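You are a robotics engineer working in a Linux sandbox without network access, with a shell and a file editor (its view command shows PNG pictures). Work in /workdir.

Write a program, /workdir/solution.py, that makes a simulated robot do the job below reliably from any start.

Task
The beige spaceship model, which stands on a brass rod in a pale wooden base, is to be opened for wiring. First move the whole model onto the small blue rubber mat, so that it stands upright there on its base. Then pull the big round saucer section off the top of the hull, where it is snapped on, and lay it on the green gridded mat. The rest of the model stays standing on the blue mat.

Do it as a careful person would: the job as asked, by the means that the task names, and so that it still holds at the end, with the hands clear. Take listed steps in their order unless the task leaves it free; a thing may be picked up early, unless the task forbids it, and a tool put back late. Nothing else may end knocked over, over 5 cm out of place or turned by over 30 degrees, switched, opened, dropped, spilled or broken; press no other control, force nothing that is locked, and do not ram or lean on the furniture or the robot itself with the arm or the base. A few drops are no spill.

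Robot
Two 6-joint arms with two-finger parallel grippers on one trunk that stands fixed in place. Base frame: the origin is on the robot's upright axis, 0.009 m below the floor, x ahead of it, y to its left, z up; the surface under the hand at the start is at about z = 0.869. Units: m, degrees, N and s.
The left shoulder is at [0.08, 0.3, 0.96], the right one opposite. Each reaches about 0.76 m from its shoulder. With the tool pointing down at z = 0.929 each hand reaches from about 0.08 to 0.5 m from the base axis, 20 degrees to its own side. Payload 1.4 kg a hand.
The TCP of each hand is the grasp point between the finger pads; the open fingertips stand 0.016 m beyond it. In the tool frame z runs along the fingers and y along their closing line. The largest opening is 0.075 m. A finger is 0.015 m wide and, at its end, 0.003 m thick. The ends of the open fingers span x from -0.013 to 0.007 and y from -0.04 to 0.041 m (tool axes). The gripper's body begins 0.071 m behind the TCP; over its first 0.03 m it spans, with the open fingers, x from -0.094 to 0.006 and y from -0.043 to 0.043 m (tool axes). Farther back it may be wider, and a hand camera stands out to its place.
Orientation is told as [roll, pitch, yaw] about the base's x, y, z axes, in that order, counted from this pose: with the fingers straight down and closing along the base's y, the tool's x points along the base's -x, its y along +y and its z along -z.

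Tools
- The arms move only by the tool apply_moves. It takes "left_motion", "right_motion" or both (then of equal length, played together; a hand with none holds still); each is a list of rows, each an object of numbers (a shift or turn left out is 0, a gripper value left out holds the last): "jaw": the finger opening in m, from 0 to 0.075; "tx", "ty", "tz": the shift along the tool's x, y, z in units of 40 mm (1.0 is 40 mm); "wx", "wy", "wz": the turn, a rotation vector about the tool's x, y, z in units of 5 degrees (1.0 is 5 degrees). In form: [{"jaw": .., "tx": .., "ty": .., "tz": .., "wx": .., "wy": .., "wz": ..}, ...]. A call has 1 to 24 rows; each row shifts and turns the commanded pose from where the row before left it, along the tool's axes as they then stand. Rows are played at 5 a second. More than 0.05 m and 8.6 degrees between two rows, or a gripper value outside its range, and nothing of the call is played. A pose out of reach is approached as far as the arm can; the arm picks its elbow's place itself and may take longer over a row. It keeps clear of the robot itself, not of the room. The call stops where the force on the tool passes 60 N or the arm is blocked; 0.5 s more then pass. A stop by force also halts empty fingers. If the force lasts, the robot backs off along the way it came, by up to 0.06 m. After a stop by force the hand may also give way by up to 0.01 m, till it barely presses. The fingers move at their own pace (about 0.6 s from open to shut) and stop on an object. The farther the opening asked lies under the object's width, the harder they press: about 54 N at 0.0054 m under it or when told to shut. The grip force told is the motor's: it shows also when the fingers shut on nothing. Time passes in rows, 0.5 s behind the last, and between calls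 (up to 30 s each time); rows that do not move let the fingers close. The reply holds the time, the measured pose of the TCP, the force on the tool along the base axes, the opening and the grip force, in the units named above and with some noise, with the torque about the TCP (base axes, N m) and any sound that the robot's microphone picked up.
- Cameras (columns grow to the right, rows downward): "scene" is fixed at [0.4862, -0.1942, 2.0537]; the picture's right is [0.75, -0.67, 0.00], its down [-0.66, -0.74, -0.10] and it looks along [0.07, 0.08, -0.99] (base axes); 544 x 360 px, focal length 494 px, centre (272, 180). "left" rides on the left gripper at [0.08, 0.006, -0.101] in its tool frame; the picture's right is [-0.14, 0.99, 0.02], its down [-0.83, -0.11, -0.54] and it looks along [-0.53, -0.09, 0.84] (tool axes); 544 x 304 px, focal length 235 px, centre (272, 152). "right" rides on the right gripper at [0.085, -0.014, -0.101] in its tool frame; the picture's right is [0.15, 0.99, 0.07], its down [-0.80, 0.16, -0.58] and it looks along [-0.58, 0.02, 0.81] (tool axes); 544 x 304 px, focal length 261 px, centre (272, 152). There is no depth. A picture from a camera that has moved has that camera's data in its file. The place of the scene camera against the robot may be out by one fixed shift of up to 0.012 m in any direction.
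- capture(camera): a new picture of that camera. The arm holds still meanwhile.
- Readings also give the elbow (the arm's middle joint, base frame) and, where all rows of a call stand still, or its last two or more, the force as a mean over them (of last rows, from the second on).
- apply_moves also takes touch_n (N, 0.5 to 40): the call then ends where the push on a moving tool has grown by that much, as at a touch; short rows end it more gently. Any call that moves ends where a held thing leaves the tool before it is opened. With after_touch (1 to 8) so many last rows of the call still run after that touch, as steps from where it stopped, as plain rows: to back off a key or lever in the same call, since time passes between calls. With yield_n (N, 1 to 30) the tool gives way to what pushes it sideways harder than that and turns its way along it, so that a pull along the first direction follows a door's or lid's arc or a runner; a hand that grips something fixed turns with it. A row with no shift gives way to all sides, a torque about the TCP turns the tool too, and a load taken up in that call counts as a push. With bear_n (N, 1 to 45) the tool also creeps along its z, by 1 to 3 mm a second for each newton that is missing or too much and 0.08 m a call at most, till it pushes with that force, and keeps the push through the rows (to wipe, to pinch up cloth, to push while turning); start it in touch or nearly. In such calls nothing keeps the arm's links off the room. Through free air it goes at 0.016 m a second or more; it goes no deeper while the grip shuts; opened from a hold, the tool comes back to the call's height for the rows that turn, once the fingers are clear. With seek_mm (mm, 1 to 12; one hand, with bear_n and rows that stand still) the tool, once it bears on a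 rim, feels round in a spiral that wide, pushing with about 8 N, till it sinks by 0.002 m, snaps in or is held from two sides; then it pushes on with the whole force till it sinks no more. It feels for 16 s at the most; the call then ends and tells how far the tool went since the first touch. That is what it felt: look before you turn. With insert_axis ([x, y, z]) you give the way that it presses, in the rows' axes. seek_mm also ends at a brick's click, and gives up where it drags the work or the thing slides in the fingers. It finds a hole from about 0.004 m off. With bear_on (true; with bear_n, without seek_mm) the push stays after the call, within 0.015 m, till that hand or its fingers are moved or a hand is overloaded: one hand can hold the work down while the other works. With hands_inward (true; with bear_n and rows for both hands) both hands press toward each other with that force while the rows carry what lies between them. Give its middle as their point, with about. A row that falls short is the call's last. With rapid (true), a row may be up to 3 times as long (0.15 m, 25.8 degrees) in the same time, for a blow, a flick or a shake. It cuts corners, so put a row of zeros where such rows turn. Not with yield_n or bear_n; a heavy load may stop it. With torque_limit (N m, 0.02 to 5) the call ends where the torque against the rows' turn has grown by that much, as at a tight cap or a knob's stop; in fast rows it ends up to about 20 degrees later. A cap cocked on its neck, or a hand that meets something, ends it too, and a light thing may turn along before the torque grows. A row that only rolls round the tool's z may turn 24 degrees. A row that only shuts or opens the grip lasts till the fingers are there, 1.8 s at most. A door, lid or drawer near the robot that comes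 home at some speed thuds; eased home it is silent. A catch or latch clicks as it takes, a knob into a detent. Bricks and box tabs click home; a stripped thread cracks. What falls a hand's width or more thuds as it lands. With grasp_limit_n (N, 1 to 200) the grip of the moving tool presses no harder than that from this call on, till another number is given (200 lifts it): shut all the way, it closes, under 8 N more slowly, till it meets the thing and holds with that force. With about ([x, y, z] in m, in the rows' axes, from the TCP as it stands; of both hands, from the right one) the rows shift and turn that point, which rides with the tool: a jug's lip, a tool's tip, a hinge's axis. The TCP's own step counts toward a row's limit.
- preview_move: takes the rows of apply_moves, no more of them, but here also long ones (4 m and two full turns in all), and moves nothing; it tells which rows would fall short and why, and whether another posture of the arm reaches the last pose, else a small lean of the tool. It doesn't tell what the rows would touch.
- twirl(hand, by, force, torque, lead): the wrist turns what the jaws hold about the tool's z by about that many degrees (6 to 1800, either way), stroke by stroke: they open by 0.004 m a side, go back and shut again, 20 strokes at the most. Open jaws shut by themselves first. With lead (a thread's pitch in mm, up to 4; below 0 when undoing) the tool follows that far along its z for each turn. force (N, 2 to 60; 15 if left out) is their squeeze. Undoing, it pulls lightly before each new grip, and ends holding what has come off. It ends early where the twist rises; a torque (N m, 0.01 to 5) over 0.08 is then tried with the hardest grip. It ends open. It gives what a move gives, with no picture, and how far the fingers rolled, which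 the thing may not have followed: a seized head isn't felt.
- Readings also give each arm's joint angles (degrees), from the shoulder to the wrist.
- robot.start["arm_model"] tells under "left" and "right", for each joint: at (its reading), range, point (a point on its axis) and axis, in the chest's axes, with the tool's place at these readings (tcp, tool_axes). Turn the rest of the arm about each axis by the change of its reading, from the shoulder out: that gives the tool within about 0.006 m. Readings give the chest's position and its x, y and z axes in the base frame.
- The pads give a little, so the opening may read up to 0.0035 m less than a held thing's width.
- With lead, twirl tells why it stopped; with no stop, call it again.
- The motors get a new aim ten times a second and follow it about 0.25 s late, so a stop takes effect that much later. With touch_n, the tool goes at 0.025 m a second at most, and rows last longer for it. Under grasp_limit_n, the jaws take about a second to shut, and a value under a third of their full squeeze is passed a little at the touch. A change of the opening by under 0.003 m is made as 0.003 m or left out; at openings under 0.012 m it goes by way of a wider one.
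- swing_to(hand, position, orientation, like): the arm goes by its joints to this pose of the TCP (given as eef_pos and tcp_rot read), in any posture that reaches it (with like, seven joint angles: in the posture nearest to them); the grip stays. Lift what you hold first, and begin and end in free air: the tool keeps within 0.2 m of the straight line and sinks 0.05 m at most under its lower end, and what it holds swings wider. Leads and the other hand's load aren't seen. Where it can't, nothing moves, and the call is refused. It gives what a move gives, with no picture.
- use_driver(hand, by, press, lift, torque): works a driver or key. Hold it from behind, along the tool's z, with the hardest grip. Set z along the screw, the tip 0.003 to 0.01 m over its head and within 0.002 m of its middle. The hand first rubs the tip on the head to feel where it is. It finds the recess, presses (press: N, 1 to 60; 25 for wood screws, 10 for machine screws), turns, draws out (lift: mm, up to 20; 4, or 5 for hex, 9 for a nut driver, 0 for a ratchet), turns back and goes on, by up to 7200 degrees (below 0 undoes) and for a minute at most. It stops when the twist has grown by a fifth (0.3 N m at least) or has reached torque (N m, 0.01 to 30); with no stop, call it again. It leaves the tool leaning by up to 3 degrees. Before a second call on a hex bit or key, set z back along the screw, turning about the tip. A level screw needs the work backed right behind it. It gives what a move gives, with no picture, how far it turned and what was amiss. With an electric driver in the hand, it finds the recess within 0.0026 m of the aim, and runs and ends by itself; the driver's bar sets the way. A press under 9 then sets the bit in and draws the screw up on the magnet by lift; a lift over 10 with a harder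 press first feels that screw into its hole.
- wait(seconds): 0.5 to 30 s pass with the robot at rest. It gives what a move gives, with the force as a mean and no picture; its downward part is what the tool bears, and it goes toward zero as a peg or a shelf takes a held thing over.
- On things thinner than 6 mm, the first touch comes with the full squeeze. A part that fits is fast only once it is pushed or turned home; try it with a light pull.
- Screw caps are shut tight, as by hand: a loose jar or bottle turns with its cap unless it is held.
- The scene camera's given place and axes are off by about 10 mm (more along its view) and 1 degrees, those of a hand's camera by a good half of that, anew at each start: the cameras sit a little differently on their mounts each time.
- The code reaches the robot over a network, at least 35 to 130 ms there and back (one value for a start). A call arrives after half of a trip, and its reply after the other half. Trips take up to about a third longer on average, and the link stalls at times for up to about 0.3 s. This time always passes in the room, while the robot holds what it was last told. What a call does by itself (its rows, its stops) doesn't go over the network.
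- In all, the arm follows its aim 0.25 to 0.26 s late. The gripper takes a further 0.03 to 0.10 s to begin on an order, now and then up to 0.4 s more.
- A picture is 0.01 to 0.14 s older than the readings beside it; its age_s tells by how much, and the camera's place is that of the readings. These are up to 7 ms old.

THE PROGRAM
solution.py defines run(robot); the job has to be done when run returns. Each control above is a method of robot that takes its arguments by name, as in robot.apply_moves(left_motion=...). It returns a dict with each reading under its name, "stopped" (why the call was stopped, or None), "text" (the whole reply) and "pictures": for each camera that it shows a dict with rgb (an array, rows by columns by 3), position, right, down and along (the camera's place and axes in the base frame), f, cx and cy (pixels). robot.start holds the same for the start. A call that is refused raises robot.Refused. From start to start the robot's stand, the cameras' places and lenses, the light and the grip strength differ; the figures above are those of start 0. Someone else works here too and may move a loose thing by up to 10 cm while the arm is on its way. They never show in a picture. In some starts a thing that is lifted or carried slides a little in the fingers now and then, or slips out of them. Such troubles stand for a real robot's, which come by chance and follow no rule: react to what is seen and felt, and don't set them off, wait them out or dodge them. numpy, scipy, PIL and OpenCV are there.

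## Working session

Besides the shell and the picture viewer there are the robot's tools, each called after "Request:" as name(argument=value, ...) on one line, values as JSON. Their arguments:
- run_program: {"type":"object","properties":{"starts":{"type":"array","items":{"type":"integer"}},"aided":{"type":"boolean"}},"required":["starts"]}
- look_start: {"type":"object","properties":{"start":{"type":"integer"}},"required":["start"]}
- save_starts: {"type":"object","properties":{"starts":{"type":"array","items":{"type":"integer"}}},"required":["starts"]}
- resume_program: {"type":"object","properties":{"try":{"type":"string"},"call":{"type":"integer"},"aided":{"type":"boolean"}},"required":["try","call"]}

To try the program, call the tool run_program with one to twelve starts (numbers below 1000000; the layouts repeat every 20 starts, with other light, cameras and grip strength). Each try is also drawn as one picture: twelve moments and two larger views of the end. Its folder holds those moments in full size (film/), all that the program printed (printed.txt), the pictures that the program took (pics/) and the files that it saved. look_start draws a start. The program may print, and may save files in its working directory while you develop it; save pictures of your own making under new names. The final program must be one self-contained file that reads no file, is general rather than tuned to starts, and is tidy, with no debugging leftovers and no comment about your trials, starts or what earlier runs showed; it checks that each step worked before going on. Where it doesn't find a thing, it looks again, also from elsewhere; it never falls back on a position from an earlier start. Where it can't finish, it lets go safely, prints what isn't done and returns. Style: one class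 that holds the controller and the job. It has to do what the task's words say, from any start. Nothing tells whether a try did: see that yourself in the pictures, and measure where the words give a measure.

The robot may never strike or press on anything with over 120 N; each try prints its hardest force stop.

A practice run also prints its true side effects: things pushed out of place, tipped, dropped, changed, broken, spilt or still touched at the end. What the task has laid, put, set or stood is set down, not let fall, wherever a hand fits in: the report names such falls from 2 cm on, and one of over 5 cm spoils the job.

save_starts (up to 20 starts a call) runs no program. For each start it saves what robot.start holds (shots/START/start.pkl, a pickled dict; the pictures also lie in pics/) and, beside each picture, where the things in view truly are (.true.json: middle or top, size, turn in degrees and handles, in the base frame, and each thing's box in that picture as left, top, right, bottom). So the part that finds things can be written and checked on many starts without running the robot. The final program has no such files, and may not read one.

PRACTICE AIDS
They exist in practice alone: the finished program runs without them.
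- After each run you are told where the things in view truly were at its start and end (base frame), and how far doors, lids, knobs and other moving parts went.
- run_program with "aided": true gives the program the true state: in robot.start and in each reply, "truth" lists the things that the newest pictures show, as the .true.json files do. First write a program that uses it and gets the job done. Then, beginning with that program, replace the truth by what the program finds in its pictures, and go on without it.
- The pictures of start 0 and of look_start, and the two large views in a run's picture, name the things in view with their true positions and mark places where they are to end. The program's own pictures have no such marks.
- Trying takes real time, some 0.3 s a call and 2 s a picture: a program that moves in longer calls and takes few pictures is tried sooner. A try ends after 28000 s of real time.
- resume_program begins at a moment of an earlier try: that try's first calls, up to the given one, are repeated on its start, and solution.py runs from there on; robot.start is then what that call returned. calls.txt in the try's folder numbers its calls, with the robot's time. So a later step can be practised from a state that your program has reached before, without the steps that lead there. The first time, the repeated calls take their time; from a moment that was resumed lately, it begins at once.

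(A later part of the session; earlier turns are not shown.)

```bash
cd /workdir && ls && wc -l main.py dbg.py && sed -n 1,420p main.py
```

```text
F.json
P.json
ba.py
cal.py
d1.py
d10.py
d2.py
d3.py
d4.py
d5.py
d6.py
d7.py
d8.py
d9.py
dbg.py
dv.py
e1.py
ed.py
exp.py
fing.py
fm.py
geo.py
kin.py
la.py
lag.py
lookopt.py
main.py
main_v1.py
main_v2.py
main_v3.py
main_v4.py
marg.py
mkt.py
mont.py
o1.txt
o2.txt
off.py
offd.py
offm.py
offm.txt
offp.py
offv.py
pics
pp.sh
rawan.py
runs
sag.py
shots
sm.py
solution.py
start0
t1.py
t2.py
t3.py
v
vis.py
 1314 main.py
   89 dbg.py
 1403 total
"""Stand the spaceship model on the blue mat, pull its saucer off and lay that on the green mat.

Poses are 4 x 4 matrices in the base frame; units are m, degrees and N. The model's own frame has
its origin on the bench under the rod, x toward the saucer and z up.
"""
import re
from itertools import product
from types import SimpleNamespace

import cv2
import numpy as np
from scipy.linalg import block_diag
from scipy.optimize import minimize
from scipy.spatial import ConvexHull
from scipy.spatial.transform import Rotation

SIDES = ("left", "right")
OTHER = {"left": "right", "right": "left"}
THINGS = ("model", "saucer", "blue mat", "green mat")
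UP = np.array([0.0, 0.0, 1.0])
JOINTS = [0, 1, 3, 4, 5, 6]              # the third of the seven angles read is a dummy
BENCH_GUESS = 0.862                      # where the search begins; the height is then measured
BENCH_AREA = ((0.2, 1.0), (-0.7, 0.7))
CELL = 0.004                             # of the grid laid over the bench
SEEN = 0.56                              # share of an outline that a picture has to bear out
SEEN_CLOSE = 0.48                        # the same from a hand's camera, which the gripper partly blinds

OPEN = 0.075
AJAR = 0.034                             # opened wider, the fingers' roots would hook the wire loop
ROD_GRIP = 50
SAUCER_GRIP = 24                         # thin plastic: it does not stand the full squeeze
SAUCER_WEIGHT = 1.0
STEADY_PULL = 13                         # an arm that rests under more strain counts as blocked
MOST_PULL = 24
MOST_PRESS = 20
CARRY_HEIGHT = 0.03
STANDOFF = 0.12                          # a grasp is begun and ended this far back
RIM_GRIP = 0.063                         # from the saucer's middle to the TCP
RIM_CLEAR = 0.148                        # the same, with the fingers drawn clear of it
RIM_ROLL = {"left": -90, "right": 90}    # one finger over the rim and one under it
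ROD_HEIGHT = 0.202
ROD_ANGLES = (60, 65, 55, 70, 75, 50, 80, 85, 90)  # to the hull's axis: these lead through the loop

MAT_SIZES = {"blue": (0.19, 0.11, 0.005), "green": (0.30, 0.22, 0.003)}
BASE_TURN = 111.8                        # the wooden base's long side, from the hull's axis
MIDDLE = np.array([-0.02, -0.008, 0.0])  # between the middles of the base and of the whole model
SEAT = np.array([0.113, 0.0, 0.368])     # the saucer's middle while it is snapped on
LYING_HEIGHT = 0.028                     # the same, over the bench, while it lies by itself


# ---------------------------------------------------------------- geometry

def pose(position=(0, 0, 0), axes=None):
    T = np.eye(4)
    T[:3, 3] = position
    if axes is not None:
        T[:3, :3] = axes
    return T


def turn(axis, degrees):
    return pose(axes=Rotation.from_euler(axis, degrees, degrees=True).as_matrix())


def apply(T, points):
    return np.asarray(points, float) @ T[:3, :3].T + T[:3, 3]


def heading(vector):
    return np.degrees(np.arctan2(vector[1], vector[0]))


def wrap(degrees, period=360):
    return (degrees + period / 2) % period - period / 2


def upright(T):
    return pose(T[:3, 3]) @ turn("z", heading(T[:, 0]))


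def difference(A, B):
    """The shift and the rotation vector (radians) that lead from pose A to pose B."""
    return np.r_[B[:3, 3] - A[:3, 3], Rotation.from_matrix(B[:3, :3] @ A[:3, :3].T).as_rotvec()]


def apart(A, B):
    """The distance and the angle between two poses."""
    step = difference(A, B)
    return np.array([np.linalg.norm(step[:3]), np.degrees(np.linalg.norm(step[3:]))])


def displaced(T, step, pivot):
    """A pose turned about the pivot and then shifted; step is as difference gives it."""
    return pose(pivot + step[:3], Rotation.from_rotvec(step[3:]).as_matrix()) @ pose(-pivot) @ T


def between(A, B, share):
    return displaced(A, share * difference(A, B), A[:3, 3])


def grasp_at(point, azimuth, beyond, dip=0, roll=0):
    """The tool aimed at a point, dip degrees under level, with its TCP that far beyond the point."""
    return (pose(point) @ turn("z", azimuth) @ pose((beyond, 0, 0))
            @ turn("y", 90 + dip) @ turn("z", roll))


def backed(T, distance):
    """The tool drawn back on the level."""
    return pose(-distance * turn("z", heading(T[:, 2]))[:3, 0]) @ T


def raised(T, height):
    return pose(height * UP) @ T


def at_height(T, z):
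    return raised(T, z - T[2, 3])


def way_in(T):
    """Poses on the way to a grasp, from its end."""
    return [backed(T, distance) for distance in (0, STANDOFF / 2, STANDOFF)]


def way_up(T):
    """Poses that take the saucer up from its seat and clear of the hull."""
    return [raised(backed(T, distance), 0.055) for distance in (0.04, STANDOFF)]


def ring(centre, radius):
    angles = np.arange(16) * np.pi / 8
    return centre + radius * np.c_[np.cos(angles), np.sin(angles), np.zeros(16)]


def box(xs, ys, zs):
    return np.array(list(product(xs, ys, zs)), float)


# ---------------------------------------------------------------- shapes

def shape_of(solids, lines=(), least=180):
    """Convex solids (by their corners) and closed lines on them, each with the way it faces.

    least: so many points of its outline have to be in view for it to be known in a picture.
    """
    return SimpleNamespace(
        solids=solids, lines=lines, least=least, corners=np.vstack(solids + [line for line, _ in lines]),
        faces=[np.unique(ConvexHull(solid).equations.round(6), axis=0) for solid in solids])


def rod_at(height):
    """The rod's middle at a height: it leans a little."""
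    return np.array([0.009, -0.03, 0.0]) * (0.28 - height) + height * UP


def hull_parts():
    base = apply(pose((0.0015, -0.0085, 0)) @ turn("z", BASE_TURN),
                 box((-0.1055, 0.1055), (-0.057, 0.057), (0, 0.07)))
    rod = np.vstack([ring(rod_at(z), 0.005) for z in np.linspace(0.07, 0.288, 6)])
    angles = np.linspace(0, np.pi, 13)
    across, down = (np.sign(v) * np.abs(v) ** 0.8 for v in (np.cos(angles), np.sin(angles)))
    hull = np.vstack([np.c_[np.full(13, x), width * across, 0.343 - depth * down] for x, width, depth in (
        (-0.2055, 0.02, 0.0225), (-0.16, 0.03, 0.032), (-0.11, 0.033, 0.043), (-0.055, 0.038, 0.0515),
        (0, 0.04, 0.055), (0.055, 0.039, 0.0535), (0.109, 0.031, 0.043))])
    wings = np.vstack([box((x,), (-y, y), (0.341, 0.343))
                       for x, y in ((-0.001, 0.035), (-0.036, 0.072), (-0.087, 0.0685), (-0.181, 0.024))])
    tape = box((-0.198, -0.143), (-0.01, 0.014), (0.343,))[[0, 1, 3, 2]]
    collar = ring(rod_at(0.288), 0.01)
    return [rod, base, hull, wings], [(base[[1, 3, 7, 5]], UP), (tape, UP), (collar, -UP)]


def saucer_parts(middle):
    def rings(*profile):
        return [ring(middle + z * UP, radius) for radius, z in profile]

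    lens = rings((0.111, -0.0035), (0.111, 0.005), (0.07, -0.013), (0.07, 0.0125), (0.03, -0.0205), (0.03, 0.0195))
    dome = rings((0.03, 0.0195), (0.03, 0.0205), (0.015, 0.027))
    band = rings((0.0845, 0.008), (0.0755, 0.01))
    return [np.vstack(lens), np.vstack(dome)], [(line, UP) for line in band]


def whole_parts():
    neck = box((0.004, 0.085), (-0.031, 0.031), (0.343, 0.36))
    (hull, hull_lines), (saucer, saucer_lines) = hull_parts(), saucer_parts(SEAT)
    return hull + saucer + [neck], hull_lines + saucer_lines


def hand_solids(opening):
    """What the gripper covers in its own camera's picture, in the tool frame."""
    y = opening / 2
    finger = np.vstack([box((-0.01, 0.007), (y, y + 0.003), (0.016,)),
                        box((-0.055, 0.007), (y, y + 0.024), (-0.053,)),
                        box((-0.07, 0.007), (y, y + 0.024), (-0.071, -0.09))])
    return [finger, finger * (1, -1, 1), box((-0.094, 0.008), (-0.05, 0.05), (-0.1, -0.071))]


HULL = shape_of(*hull_parts())
WHOLE = shape_of(*whole_parts())
SAUCER = shape_of(*saucer_parts(np.zeros(3)), least=110)
DISC = shape_of(SAUCER.solids[:1], least=55)  # the saucer, whichever side is up
WIRE = shape_of([box((-0.118, 0.033), (-0.044, 0), (0.1, 0.3)), box((-0.215, -0.08), (-0.005, 0.005), (0.235, 0.3))])
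FINGER_EDGE = np.array([(-0.0655, 0.038, -0.071), (-0.0067, 0.038, 0.0135), (0.0074, 0.038, 0.0135),
                        (0.0074, 0.04, 0.0135), (0.0074, 0.045, -0.014), (0.0074, 0.0613, -0.054),
                        (0.0074, 0.0613, -0.071), (0.0074, 0.038, -0.071)])
FINGERS = shape_of([], [(FINGER_EDGE * (1, sign, 1), np.array([1.0, 0, 0])) for sign in (1, -1)])
HAND_BALLS = np.array(  # x, y, z and radius, in the tool frame: fingers, rail, motors and camera
    [(x, y * sign, z, r) for sign in (1, -1) for x, y, z, r in (
        (-0.003, 0.038, 0.009, 0.008), (-0.012, 0.04, -0.022, 0.015),
        (-0.012, 0.046, -0.06, 0.018), (-0.05, 0.046, -0.06, 0.018))]
    + [(x, y, -0.09, 0.02) for x in (-0.012, -0.044, -0.076) for y in (-0.044, -0.015, 0.015, 0.044)]
    + [(-0.044, 0, -0.13, 0.035), (-0.044, 0, -0.17, 0.04), (0.04, 0, -0.125, 0.012), (0.088, 0, -0.11, 0.022)])


def hidden_by(shape, points, eye):
    """Which points lie behind one of the shape's solids, as seen from the eye."""
    hidden = np.zeros(len(points), bool)
    for faces in shape.faces:
        rate = (eye - points) @ faces[:, :3].T
        cross = -(points @ faces[:, :3].T + faces[:, 3] + 0.0015) / np.where(np.abs(rate) < 1e-9, 1e-9, rate)
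        hidden |= np.where(rate < 0, cross, 0).max(1, initial=0) < np.where(rate < 0, 1, cross).min(1, initial=1)
    return hidden


def screened(screens, points, eye):
    """Which points lie behind one of some balls (x, y, z, radius), as seen from the eye."""
    rays, centres = points - eye, screens[:, :3] - eye
    lengths = np.linalg.norm(rays, axis=1, keepdims=True)
    along = rays / lengths @ centres.T
    return ((along > 0) & (along < lengths) & ((centres ** 2).sum(1) - along ** 2 < screens[:, 3] ** 2)).any(1)


def placed(shape, T):
    """A shape's solids in the base frame; none where its pose isn't known."""
    return [] if T is None else [apply(T, solid) for solid in shape.solids]


def obstacle(shape, T):
    """The face planes of a shape's solids in the base frame."""
    return [faces @ np.linalg.inv(T) for faces in shape.faces]


# ---------------------------------------------------------------- pictures

def camera_pose(picture):
    axes = Rotation.from_matrix(np.c_[picture["right"], picture["down"], picture["along"]])
    return pose(picture["position"], axes.as_matrix())


def view_of(picture, camera, screens=()):
    """A picture with its camera's pose, its edges, a mask of the part to be used and the arms' balls."""
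    rgb = np.asarray(picture["rgb"], np.float32) / 255
    lab = cv2.GaussianBlur(cv2.cvtColor(rgb, cv2.COLOR_RGB2Lab), (0, 0), 0.9)
    gx, gy = (cv2.Sobel(lab, cv2.CV_32F, *order, scale=0.125) for order in ((1, 0), (0, 1)))
    power = (gx * gx + gy * gy).sum(2)
    noise = float(np.clip(4 * np.percentile(power, 30), 0.1, 1.5))
    # Edge directions are kept as doubled angles, so that polarity and contrast hardly matter.
    grain = np.dstack([(gx * gx - gy * gy).sum(2), 2 * (gx * gy).sum(2)]) / (power + noise)[..., None]
    free = np.zeros(power.shape, np.uint8)
    free[2:-2, 2:-2] = 1
    return SimpleNamespace(rgb=rgb, grain=grain, contrast=np.sqrt(power), free=free, f=picture["f"],
                           eye=camera[:3, 3], axes=camera[:3, :3], screens=np.reshape(screens, (-1, 4)),
                           centre=np.float32([picture["cx"], picture["cy"]]) - 0.5)


def project(view, points):
    local = (points - view.eye) @ view.axes
    return view.centre + view.f * local[..., :2] / np.maximum(local[..., 2:], 0.005)


def depth_of(view, points):
    return (points - view.eye) @ view.axes[:, 2]


def sample(image, pixels, how=cv2.INTER_LINEAR):
    return cv2.remap(image, np.ascontiguousarray(pixels, np.float32), None, how)


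def without(view, solids, margin=3):
    """The view with the part masked that some solids cover."""
    free = view.free.copy()
    for solid in solids:
        ahead = solid[depth_of(view, solid) > 0.005]
        if len(ahead) > 2:
            border = cv2.convexHull(project(view, ahead).round().astype(np.int32))
            cv2.fillConvexPoly(free, border, 0)
            cv2.polylines(free, [border], True, 0, 2 * margin)
    return SimpleNamespace(**{**vars(view), "free": free})


def open_bench(view, solids):
    """The view without those parts of the bench that the arms and some solids hide."""
    cube = box(*[(-1, 1)] * 3)
    return without(view, solids + [ball[:3] + (ball[3] + 0.004) * cube for ball in view.screens])


def outline(view, shape, T, step):
    """Points every few pixels along those edges of a shape that the view would show."""
    corners, eye = apply(T, shape.corners), apply(np.linalg.inv(T), view.eye)
    pixels, depth = project(view, corners), depth_of(view, corners)
    loops, first = [], 0
    for solid in shape.solids:
        ids = first + np.flatnonzero(depth[first:first + len(solid)] > 0.01)
        if len(ids) > 2:
            loops.append(ids[cv2.convexHull(pixels[ids].astype(np.float32), returnPoints=False)[:, 0]])
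        first += len(solid)
    for line, facing in shape.lines:
        ids, ray = first + np.arange(len(line)), eye - line.mean(0)
        if ray @ facing > 0.15 * np.linalg.norm(ray) and depth[ids].min() > 0.01:
            loops.append(ids)
        first += len(line)
    points, along = [np.zeros((0, 3))], [np.zeros((0, 2))]
    for loop in loops:
        lengths = np.linalg.norm(pixels[np.roll(loop, -1)] - pixels[loop], axis=1)
        ends = np.cumsum(lengths)
        at = np.arange(step / 2, ends[-1], step)
        k = np.searchsorted(ends, at)
        a, b, s = loop[k], np.roll(loop, -1)[k], 1 - (ends[k] - at) / lengths[k]
        s = s * depth[a] / (s * depth[a] + (1 - s) * depth[b])
        points.append(corners[a] + s[:, None] * (corners[b] - corners[a]))
        along.append(pixels[b] - pixels[a])
    points, along = np.vstack(points), np.vstack(along)
    pixels = project(view, points)
    keep = (np.abs(pixels - view.centre) < view.centre + 40).all(1)
    keep[keep] = ~hidden_by(shape, apply(np.linalg.inv(T), points[keep]), eye)
    keep[keep] = ~screened(view.screens, points[keep], view.eye)
    angle = np.arctan2(along[keep, 0], -along[keep, 1])
    return SimpleNamespace(points=points[keep], pixels=pixels[keep], normal=np.c_[np.cos(angle), np.sin(angle)],
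                           grain=np.c_[np.cos(2 * angle), np.sin(2 * angle)])


def match(view, edge, reach):
    """For each outline point, the distance to a like edge in the picture, and the belief in it."""
    offsets = np.arange(-np.ceil(2.5 * reach) - 1, np.ceil(2.5 * reach) + 1.1, 0.5)
    across = edge.pixels[:, None] + offsets[:, None] * edge.normal[:, None]
    likeness = np.maximum((sample(view.grain, across) * edge.grain[:, None]).sum(2), 0)
    likeness *= sample(view.free, across, cv2.INTER_NEAREST)
    contrast = sample(view.contrast, across, cv2.INTER_CUBIC)
    peak = (contrast[:, 1:-1] >= contrast[:, 2:]) & (contrast[:, 1:-1] > contrast[:, :-2])
    weight = (likeness ** 3 * np.sqrt(np.clip(contrast, 0, 6)))[:, 1:-1] * peak
    weight *= np.exp(-0.5 * (offsets[1:-1] / reach) ** 2)
    total = weight.sum(1)
    return weight @ offsets[1:-1] / (total + 1e-9), total / (total + 0.15)


def soft_edges(view, blur):
    return cv2.GaussianBlur(view.grain * view.free[..., None], (0, 0), blur)


def agreement(view, field, edge, steps, pivot):
    """How well an outline lies on the picture's edges after each of many displacements."""
    every = 1 + len(edge.points) // 220
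    levers = (edge.points[::every] - pivot).T.astype(np.float32)
    turns = (view.axes.T @ Rotation.from_rotvec(steps[:, 3:]).as_matrix()).astype(np.float32)
    local = turns @ levers + ((pivot + steps[:, :3] - view.eye) @ view.axes).astype(np.float32)[..., None]
    pixels = (view.f * local[:, :2] / np.maximum(local[:, 2:], 0.005)).transpose(0, 2, 1) + view.centre
    found = sample(field, pixels).reshape(len(steps), -1)
    return found @ edge.grain[::every].astype(np.float32).ravel() / levers.shape[1]


def refine(view, shape, T, guess, pivot, spread):
    """Draw a pose onto the edges near it."""
    for reach in (3, 2, 2, 1.4, 1.4, 1, 1, 1, 1):
        edge = outline(view, shape, T, 3)
        if len(edge.points) < 10:
            break
        gap, belief = match(view, edge, reach)
        slope = np.stack([((project(view, edge.points + 1e-4 * axis) - edge.pixels) * edge.normal).sum(1)
                          for axis in np.eye(3)], 1) * 1e4
        J = np.c_[slope, np.cross(edge.points - pivot, slope)] * spread
        drift = difference(pose(pivot), T @ np.linalg.inv(guess) @ pose(pivot)) / spread
        W = J.T * belief / (2 * reach ** 2)
        T = displaced(T, spread * np.linalg.solve(W @ J + np.eye(6), W @ gap - drift), pivot)
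    return T


def support(view, shape, T):
    """The evidence for a pose, and the share of its visible outline that the picture bears out."""
    edge = outline(view, shape, T, 3)
    if len(edge.points) < 10:
        return 0.0, 0.0
    matched = match(view, edge, 1)[1].sum()
    visible = int(sample(view.free, edge.pixels[None], cv2.INTER_NEAREST).sum())
    return matched - 0.25 * visible, matched / max(visible, shape.least)


def likeliest(view, shape, poses):
    """The pose with the most evidence, and the share of its outline that is borne out."""
    (_, share), T = max(((support(view, shape, T), T) for T in poses), key=lambda item: item[0])
    return T, share


def fit(view, shape, guess, pivot, shift, swing):
    """The likeliest pose near a guess that may be out by shift, and by swing about the pivot."""
    spread = np.r_[np.ones(3) * shift, np.ones(3) * np.radians(swing)]
    edge = outline(view, shape, guess, 6)
    if len(edge.points) < 15:
        return guess, 0.0
    random = np.random.default_rng(0)
    draws = random.normal(size=(12000, 6))
    for blur, keep, scatter in ((3.5, 120, 0.25), (2.2, 80, 0.12), (1.2, 300, 0)):
        score = agreement(view, soft_edges(view, blur), edge, draws * spread, pivot)
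        draws = draws[np.argsort(0.003 * (draws ** 2).sum(1) - score)[:keep]]
        if scatter:
            draws = np.vstack([draws, np.repeat(draws, 50, 0) + scatter * random.normal(size=(50 * keep, 6))])
    results = [refine(view, shape, guess, guess, pivot, spread)]
    while len(draws) and len(results) < 7:
        results.append(refine(view, shape, displaced(guess, draws[0] * spread, pivot), guess, pivot, spread))
        draws = draws[np.linalg.norm(draws - draws[0], axis=1) > 0.8]
    return likeliest(view, shape, results)


def search(view, shape, height, tilt):
    """The likeliest pose of the standing model anywhere on the bench."""
    field, tile = soft_edges(view, 3), 0.2
    offsets = np.linspace(-tile / 2, tile / 2, 19)
    steps = np.c_[box(offsets, offsets, (0,)), np.zeros((len(offsets) ** 2, 3))]
    found = []
    for x, y in product(*(np.arange(low + tile / 2, high, tile) for low, high in BENCH_AREA)):
        here = []
        for azimuth in range(0, 360, 8):
```

```bash
cd /workdir && sed -n 420,860p main.py
```

```text
        for azimuth in range(0, 360, 8):
            T = pose((x, y, height)) @ turn("z", azimuth)
            edge = outline(view, shape, T, 12)
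            if len(edge.points) > 25:
                score = agreement(view, field, edge, steps, T[:3, 3]) * np.sqrt(len(edge.points))
                here.append((score.max(), pose(steps[score.argmax(), :3]) @ T))
        found += sorted(here, key=lambda item: -item[0])[:3]
    best = sorted(found, key=lambda item: -item[0])[:6]
    fits = [fit(view, shape, T, apply(T, shape.corners.mean(0)), 0.014, (tilt, tilt, 5))[0] for _, T in best]
    return likeliest(view, shape, fits) if fits else (None, 0.0)


def bench_grid(height):
    x, y = np.meshgrid(*(np.arange(low, high, CELL) for low, high in BENCH_AREA))
    return np.dstack([x, y, np.full(x.shape, height)])


def find_disc(view, height):
    """The pose of a saucer that lies anywhere: a round patch, paler than the bench; or None."""
    grid = bench_grid(height)
    pixels = project(view, grid)
    rgb, free = sample(cv2.GaussianBlur(view.rgb, (0, 0), 1.2), pixels), sample(view.free, pixels) > 0
    if not free.any():
        return None
    paleness = rgb.min(2) / (rgb.max(2) + 0.3)
    votes = np.sign(paleness - np.median(paleness[free]) - 0.06) * free
    radius = np.hypot(*np.meshgrid(*[np.arange(-40, 41) * CELL] * 2))
    kernel = np.where(radius < 0.105, 1.0, -0.3 * ((radius > 0.12) & (radius < 0.15)))
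    score = cv2.filter2D(votes, -1, kernel, borderType=cv2.BORDER_CONSTANT)
    for _ in range(4):
        place = grid.reshape(-1, 3)[score.argmax()]
        T, share = fit(view, DISC, pose(place), place, (0.015, 0.015, 0.004), (9, 9, 8))
        inside = free & (np.linalg.norm(grid - T[:3, 3], axis=2) < 0.1)
        if share > SEEN + 0.2 and votes[inside].sum() > 0.5 * max(inside.sum(), 1000):
            return T
        score[np.linalg.norm(grid - place, axis=2) < 0.08] = -np.inf
    return None


def find_mat(view, colour, height, known):
    """A mat's place, heading and scale from the pixels of its colour; None where it isn't seen.

    Masked pixels count neither way. A known mat that is mostly hidden is taken to have moved
    only where its colour shows outside its old outline.
    """
    red, green, blue = np.log(cv2.GaussianBlur(view.rgb, (0, 0), 0.7) + 0.02).transpose(2, 0, 1)
    margins = ((blue - red - 0.2, green - red - 0.05, blue - green) if colour == "blue"
               else (green - red - 0.02, green - blue - 0.04, 2 * green - red - blue - 0.2))
    grid = bench_grid(height)
    votes = sample(np.clip(np.min(margins, axis=0) / 0.05, -1, 1) * view.free, project(view, grid))
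    size = np.array(MAT_SIZES[colour][:2])

    def cover(mat, x, y):
        c, s = np.cos(np.radians(mat[2])), np.sin(np.radians(mat[2]))
        u, v = c * (x - mat[0]) + s * (y - mat[1]), c * (y - mat[1]) - s * (x - mat[0])
        return np.prod([np.clip((half - np.abs(w)) / CELL + 0.5, 0, 1)
                        for half, w in zip(mat[3] * size / 2, (u, v))], axis=0) * CELL ** 2 / size.prod()

    def score(mat, lowest=-1):
        return float((cover(mat, grid[..., 0], grid[..., 1]) * np.maximum(votes, lowest)).sum())

    scale = 1.0 if known is None else known[3]
    patch = np.meshgrid(*[np.arange(-50, 51) * CELL] * 2)
    places = []
    for angle in range(0, 180, 6):
        _, value, _, at = cv2.minMaxLoc(cv2.filter2D(votes, -1, cover((0, 0, angle, scale), *patch),
                                                     borderType=cv2.BORDER_CONSTANT)
                                        - cv2.filter2D(np.maximum(votes, 0), -1,
                                                       cover((0, 0, angle, 1.5 * scale), *patch)
                                                       - cover((0, 0, angle, 1.15 * scale), *patch)))
        places.append((value, np.r_[grid[at[1], at[0], :2], angle, scale]))
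    start = max(places, key=lambda item: item[0])[1]
    unit = np.array([0.01, 0.01, 4, 0.05 if known is None else 0.0])
    mat = start + unit * minimize(lambda d: 0.001 * d @ d - score(start + unit * d), np.zeros(4),
                                  method="Powell", options={"xtol": 0.02, "ftol": 1e-3}).x
    mat[3] = np.clip(mat[3], 0.88, 1.12)
    if known is None:
        return mat if score(mat) > 0.5 else None
    if score(mat) > max(score(known) + 0.03, 0.05) and (score(mat) > 0.3 or score(mat, 0) > score(known, 0) + 0.02):
        return mat
    return known if score(known) > -0.03 or score(known, 0) > 0.03 else None


def mat_pose(mat, height):
    return pose((mat[0], mat[1], height)) @ turn("z", mat[2])


# ---------------------------------------------------------------- arms

def links_of(model, chest):
    """An arm's kinematics as its readings have them."""
    axes = np.array(model["axis"])[JOINTS] @ chest[:3, :3].T
    tool = Rotation.from_matrix(np.transpose(model["tool_axes"])).as_matrix()
    return SimpleNamespace(at=np.array(model["at"])[JOINTS], limits=np.array(model["range"])[JOINTS].T,
                           points=apply(chest, np.array(model["point"])[JOINTS]),
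                           axes=axes / np.linalg.norm(axes, axis=1)[:, None], tool=chest @ pose(model["tcp"], tool))


def arm_of(model, chest):
    """An arm's kinematics, to be corrected by what its camera shows, and the state of its control.

    aim: the joint angles wanted; command: those told to the soft joints, which also hold the
    bias (steady error) and the give under load (the upward force that the tool is to exert).
    """
    nominal = links_of(model, chest)
    return SimpleNamespace(**vars(nominal), nominal=nominal, camera=None,
                           aim=nominal.at, command=nominal.at, bias=np.zeros(6), load=0.0)


def chain(arm, q):
    """The tool's pose, and a point on each joint's axis and the axis itself."""
    T, points, axes = np.eye(4), [], []
    turns = Rotation.from_rotvec(arm.axes * np.radians(q - arm.at)[:, None]).as_matrix()
    for point, axis, R in zip(arm.points, arm.axes, turns):
        points.append(apply(T, point))
        axes.append(T[:3, :3] @ axis)
        T = T @ pose(point - R @ point, R)
    return T @ arm.tool, np.array(points), np.array(axes)


def forward(arm, q):
    return chain(arm, q)[0]


def jacobian(arm, q):
    """The tool's pose, and its shift and turn for a radian of each joint."""
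    tool, points, axes = chain(arm, q)
    return tool, np.c_[np.cross(axes, tool[:3, 3] - points), axes].T


def first_doubt(arm):
    """The covariance of an arm's errors: the zero of each joint (radians), and a shift of the whole.

    The tool's place is read best while it points down; its wrist joints are the least exact.
    """
    spread = np.diag(np.r_[np.radians([0.8, 0.7, 0.7, 3, 3, 3]), 0.007, 0.007, 0.007])
    spread[6:, :6] = -jacobian(arm, np.array([0, 15, 108, 57, 90, 0]))[1][:3] @ spread[:6, :6]
    return spread @ spread.T


def inverse(arm, T, q=None):
    """The joint angles for a tool pose, nearest to q; None where it is out of reach."""
    if q is None:
        wrist = apply(T, (-0.044, 0, -0.166)) - arm.points[0]
        q = np.array([arm.axes[0, 2] * heading(wrist), 10, 110, -20, 90, 0])
    weights = np.array([1, 1, 1, 0.2, 0.2, 0.2])
    for _ in range(40):
        tool, J = jacobian(arm, q)
        error, J = weights * difference(tool, T), weights[:, None] * J
        if np.linalg.norm(error) < 2e-4:
            return q
        step = np.degrees(J.T @ np.linalg.solve(J @ J.T + 3e-5 * np.eye(6), error))
        q = np.clip(q + step * min(1, 25 / np.abs(step).max()), *arm.limits)
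    return None


def easy(arm, q):
    """Whether a posture leaves room for corrections and for the joints' give."""
    return q is not None and bool(np.all((q > arm.limits[0] + (40, 25, 34, 14, 16, 5))
                                         & (q < arm.limits[1] - (60, 10, 9, 6, 16, 5))))


def give(arm, q, load):
    """The lead that the joints' command needs for the tool to press upward with that force."""
    return np.degrees(jacobian(arm, q)[1][2] * load / (80, 80, 80, 10, 10, 10))


def balls(arm, q):
    """Balls (x, y, z, radius) that fill the hand and the links."""
    tool, points, axes = chain(arm, q)
    wrist = apply(tool, (-0.044, 0, -0.166))
    motor = wrist + 0.062 * axes[4] * np.sign((points[4] - wrist) @ axes[4])
    links = np.vstack([np.linspace(points[1], points[2], 5)[1:], np.linspace(points[2], points[3], 6)[1:], motor])
    return np.vstack([np.c_[apply(tool, HAND_BALLS[:, :3]), HAND_BALLS[:, 3]],
                      np.c_[links, np.full(len(links), 0.037)]])


def clearance(own, obstacles, others=None):
    """The least gap between an arm's balls and convex obstacles or another arm's balls."""
    gaps = [((own[:, :3] @ faces[:, :3].T + faces[:, 3]).max(1) - own[:, 3]).min() for faces in obstacles]
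    if others is not None:
        gaps.append((np.linalg.norm(own[:, None, :3] - others[:, :3], axis=2) - own[:, 3:] - others[:, 3]).min())
    return min(gaps, default=1.0)


def paced(arm, path, speed, least):
    """One posture a row along a joint path, at speed (m a row), easing in and out."""
    poses = [forward(arm, q) for q in path]
    costs = [max(*(apart(a, b) / (speed, min(7, 300 * speed))), np.abs(p - q).max() / 8, 1e-6)
             for a, b, p, q in zip(poses, poses[1:], path, path[1:])]
    marks = np.r_[0, np.cumsum(costs)]
    count = max(least, int(np.ceil(marks[-1])) + (2 if marks[-1] > 1 else 0))
    paces = np.minimum(np.minimum(np.arange(count) + 1, count - np.arange(count)), 3)
    at = marks[-1] * np.cumsum(paces) / paces.sum()
    return np.transpose([np.interp(at, marks, angles) for angles in np.transpose(path)])


def row_between(A, B):
    step = difference(np.eye(4), np.linalg.inv(A) @ B)
    return dict(zip(("tx", "ty", "tz", "wx", "wy", "wz"),
                    map(float, np.r_[step[:3] / 0.04, np.degrees(step[3:]) / 5])))


def advance(arm, aim, bias, load):
    """Set the next state of an arm's control, and give the rows that lead there."""
    command = np.clip(aim + bias + give(arm, aim, load), arm.limits[0] + 1, arm.limits[1] - 1)
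    parts = 1 + int(max(apart(forward(arm, arm.command), forward(arm, command)) / (0.047, 8.2)))
    poses = [forward(arm.nominal, q) for q in np.linspace(arm.command, command, parts + 1)]
    arm.aim, arm.command, arm.bias, arm.load = aim, command, bias, load
    return list(map(row_between, poses, poses[1:]))


class ModelOpener:
    """The controller and the job.

    Every step ends with its load set down and the hands empty, whether it has worked or not.
    A RuntimeError, raised between two steps, tells that the job cannot go on.
    """

    def __init__(self, robot):
        self.robot = robot
        self.reading = robot.start
        chest = pose(self.reading["chest position"], np.transpose(self.reading["chest axes"]))
        self.arms = {side: arm_of(self.reading["arm_model"][side], chest) for side in SIDES}
        self.scene_fix = np.eye(4)  # corrects the scene camera's given pose
        self.doubt = block_diag(np.diag([0.02, 0.02, 0.007]) ** 2, *map(first_doubt, self.arms.values()))
        self.bench = BENCH_GUESS
        self.model = None           # the model's pose, and its shape with or without the saucer
        self.shape = WHOLE
        self.saucer = None          # the saucer's pose where it lies by itself
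        self.mats = {"blue": None, "green": None}
        self.held = {}              # "rod" or "saucer", for each hand that is shut on one

    # ------------------------------------------------------------ moving

    def read_tool(self, side):
        axes = Rotation.from_euler("xyz", self.reading[side + "_tcp_rot"], degrees=True).as_matrix()
        return pose(self.reading[side + "_eef_pos"], axes @ np.diag([-1.0, 1, -1]))

    def joints(self, side):
        read = np.array(self.reading[side + "_joint angles"])[JOINTS]
        exact = inverse(self.arms[side].nominal, self.read_tool(side), read)
        return read if exact is None else exact

    def tool(self, side):
        return forward(self.arms[side], self.joints(side))

    def aimed(self, side):
        return forward(self.arms[side], self.arms[side].aim)

    def play(self, rows, **limits):
        """Play the rows given for one arm or for both. False where they were cut short."""
        try:
            self.reading = self.robot.apply_moves(**{side + "_motion": rows[side] for side in rows}, **limits)
            upset = SIDES if self.reading["stopped"] else rows if "out of reach" in self.reading["text"] else ()
        except self.robot.Refused:
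            upset = rows
        for side in upset:
            self.resume(side)
        return not upset

    def resume(self, side):
        """Take up control from where the arm has come to rest. A stop takes its load off."""
        arm = self.arms[side]
        if self.reading["stopped"] or not self.gripping(side):
            arm.load = 0.0
        arm.aim, arm.bias = self.joints(side), np.zeros(6)
        arm.command = arm.aim + give(arm, arm.aim, arm.load)

    def follow(self, side, path, speed, load=None):
        """Lead the arm through postures while its load changes evenly. False where it was stopped.

        A load of zero takes all strain off the arm, its bias too.
        """
        arm = self.arms[side]
        bias, load = arm.bias * (load != 0), arm.load if load is None else load
        aims = paced(arm, [arm.aim, *path], speed, 1 + int(abs(load - arm.load) / 0.7))
        ramps = [np.linspace(*ends, len(aims) + 1)[1:] for ends in ((arm.bias, bias), (arm.load, load))]
        rows = [row for state in zip(aims, *ramps) for row in advance(arm, *state)] + [{"tx": 0.0}]
        return all(self.play({side: rows[first:first + 24]}) for first in range(0, len(rows), 24))

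    def move(self, side, target, speed=0.02, load=None):
        """Move the tool in a straight line. False where it does not get all the way."""
        arm, start = self.arms[side], self.aimed(side)
        count = 1 + int(max(apart(start, target) / (0.01, 3)))
        path = [arm.aim]
        for share in np.arange(1, count + 1) / count:
            q = inverse(arm, between(start, target, share), path[-1])
            if q is None:
                break
            path.append(q)
        return self.follow(side, path, speed, load) and len(path) > count

    def insist(self, side, target, speed, load=None):
        """Move what a hand holds, and take the move up again where it was cut short."""
        return any(self.gripping(side) and self.move(side, target, speed, load) for _ in range(3))

    def bear(self, side, load):
        return self.follow(side, [self.arms[side].aim], 0.02, load)

    def settle(self, side, within=0.002):
        """Trim the command till the tool is where it is wanted."""
        arm = self.arms[side]
        for _ in range(2):
            if np.all(apart(self.tool(side), self.aimed(side)) < (within, 1.2)):
                break
            arm.bias = arm.bias + 0.8 * np.clip(arm.aim - self.joints(side), -4, 4)
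            if not self.follow(side, [arm.aim], 0.02):
                return False
        return True

    def set_jaw(self, side, opening, force=ROD_GRIP):
        return any(self.play({side: [{"jaw": opening}, {"tx": 0.0}]}, grasp_limit_n=force) for _ in range(2))

    def gripping(self, side):
        return (side in self.held and self.reading[side + "_grasp_force"] > 5
                and 0.004 < self.reading[side + "_grip_width"] < 0.045)

    def obstacles(self):
        """What an arm has to keep off: the bench, the model, its wires and a saucer that lies about."""
        found = [np.array([[0, 0, 1, -self.bench]])]
        for shape, T in ((self.shape, self.model), (WIRE, self.model), (SAUCER, self.saucer)):
            if T is not None:
                found += obstacle(shape, T)
        return found

    def folded(self, side, azimuth, bends):
        """A posture by its turn to the arm's own side and the bends of shoulder, elbow and wrist."""
        outward = 1 if side == "left" else -1
        return np.array([self.arms[side].axes[0, 2] * outward * azimuth, *bends, 90, 0])

    def tucked(self, side):
        """Postures with the hand drawn in toward the shoulder, those turned outward first."""
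        return [self.folded(side, azimuth, bends) for azimuth in (50, 70, 30, 90, 10, -10, -30, -50, -70)
                for bends in ((-45, 145, 10), (-45, 165, -20), (-40, 115, 35))]

    def route(self, side, goal):
        """The shortest of some joint paths to a posture that keeps clear of things, or None."""
        arm, other = self.arms[side], self.arms[OTHER[side]]
        obstacles, others = self.obstacles(), balls(other, other.aim)

        def gap(q):
            return clearance(balls(arm, q), obstacles, others)

        def length(stops):
            return (np.abs(np.diff(stops, axis=0)) * (1, 1, 1, 0.6, 0.5, 0.3)).max(1).sum()

        vias = [np.r_[q[:5], roll] for q in self.tucked(side) for roll in (arm.aim[5], goal[5])]
        near_start, near_goal = (sorted(vias, key=lambda q: length([end, q]))[:10] for end in (arm.aim, goal))
        ways = [[arm.aim, *via, goal] for via in [(), *zip(vias), *product(near_start, near_goal)]]
        for margin in (0.035, 0.012):
            need = min(margin, gap(arm.aim) - 0.002, gap(goal) - 0.002)
            for stops in sorted(ways, key=lambda way: length(way) + 5 * len(way)):
                path = np.vstack([np.linspace(a, b, 2 + int(np.abs(b - a).max() / 3))[1:]
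                                  for a, b in zip(stops, stops[1:])])
                if all(gap(q) >= need for q in path):
                    return path
        return None

    def astray(self, side):
        """Whether a free arm rests farther from its command than friction would leave it."""
        arm = self.arms[side]
        return np.any(apart(forward(arm, arm.command), self.tool(side)) > (0.025, 2.5))

    def travel(self, side, goal):
        """Bring an empty hand to a posture through free air."""
        for _ in range(2):
            if self.astray(side):
                self.resume(side)
            path = None if goal is None else self.route(side, goal)
            if path is None or not self.follow(side, path, 0.04, 0.0):
                return False
            if not self.astray(side):
                break
        return True

    def park(self, side, also_clear_of=()):
        """Draw an arm in, well away from the model and from other poses that it will take."""
        arm, obstacles = self.arms[side], self.obstacles()[1:]
        for T in also_clear_of:
            obstacles += obstacle(self.shape, T) + obstacle(WIRE, T)
        places = sorted(self.tucked(side), key=lambda q: -min(clearance(balls(arm, q), obstacles), 0.12))
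        return np.abs(places[0] - arm.aim).max() < 1 or any(self.travel(side, q) for q in places[:4])

    def park_both(self):
        for side in reversed(SIDES):
            self.park(side)

    # ------------------------------------------------------------ seeing

    def calibrate(self, side):
        """Find where a hand's camera truly sits, from its picture of the open fingers."""
        arm, best = self.arms[side], 0.0
        for _ in range(3):
            picture, tool = self.robot.capture(camera=side)["pictures"][side], self.read_tool(side)
            view = view_of(picture, camera_pose(picture))
            seen, share = fit(view, FINGERS, tool, view.eye, 0.005, 0.15)
            if share > best:
                best, arm.camera = share, np.linalg.inv(seen) @ camera_pose(picture)
            if best > SEEN_CLOSE:
                return
            self.follow(side, [arm.aim - (0, 0, 10, 10, 0, 0)], 0.04)
        raise RuntimeError(f"the {side} camera does not show the fingers")

    def look(self, camera):
        """A new view, which knows what the robot's own parts hide in it."""
        picture = self.robot.capture(camera=camera)["pictures"][camera]
        screens = [balls(self.arms[side], self.joints(side)) for side in SIDES if side != camera]
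        if camera == "scene":
            return view_of(picture, self.scene_fix @ camera_pose(picture), screens)
        tool = self.tool(camera)
        return without(view_of(picture, tool @ self.arms[camera].camera, screens),
                       [apply(tool, solid) for solid in hand_solids(self.reading[camera + "_grip_width"])])

    def views(self):
        """Ever more views of the bench: from the scene camera, then from the hands."""
        yield "scene", self.look("scene")
        self.park_both()
        yield "scene", self.look("scene")
        for azimuth, side in product((0, -30, 25), reversed(SIDES)):
            if self.travel(side, self.folded(side, azimuth, (-40, 110, 80))):
                yield side, self.look(side)

    def register(self, side):
        """Find the model with a hand's camera, and correct that arm and the scene camera by it.

        A Kalman filter shares the mismatch out. Gives the tool's pose in the model's frame, or None.
        """
        arm, first = self.arms[side], 3 + 9 * SIDES.index(side)
        tool, J = jacobian(arm, self.joints(side))
        H = np.zeros((6, len(self.doubt)))
        H[:, :3], H[:, first:first + 9] = -np.eye(6, 3), np.c_[J, np.eye(6, 3)]
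        self.doubt[first + 6:first + 9, first + 6:first + 9] += 0.002 ** 2 * np.eye(3)
        expected = H @ self.doubt @ H.T + np.diag([0.002, 0.002, 0.004, 0.016, 0.016, 0.016]) ** 2
        spread = np.sqrt(np.diag(expected))
        seen, share = fit(self.look(side), self.shape, self.model, tool[:3, 3],
                          spread[:3] + 0.002, np.degrees(spread[3:]))
        if share < SEEN_CLOSE:
            return None
        relative = np.linalg.inv(seen) @ tool
        gain = self.doubt @ H.T @ np.linalg.inv(expected)
```

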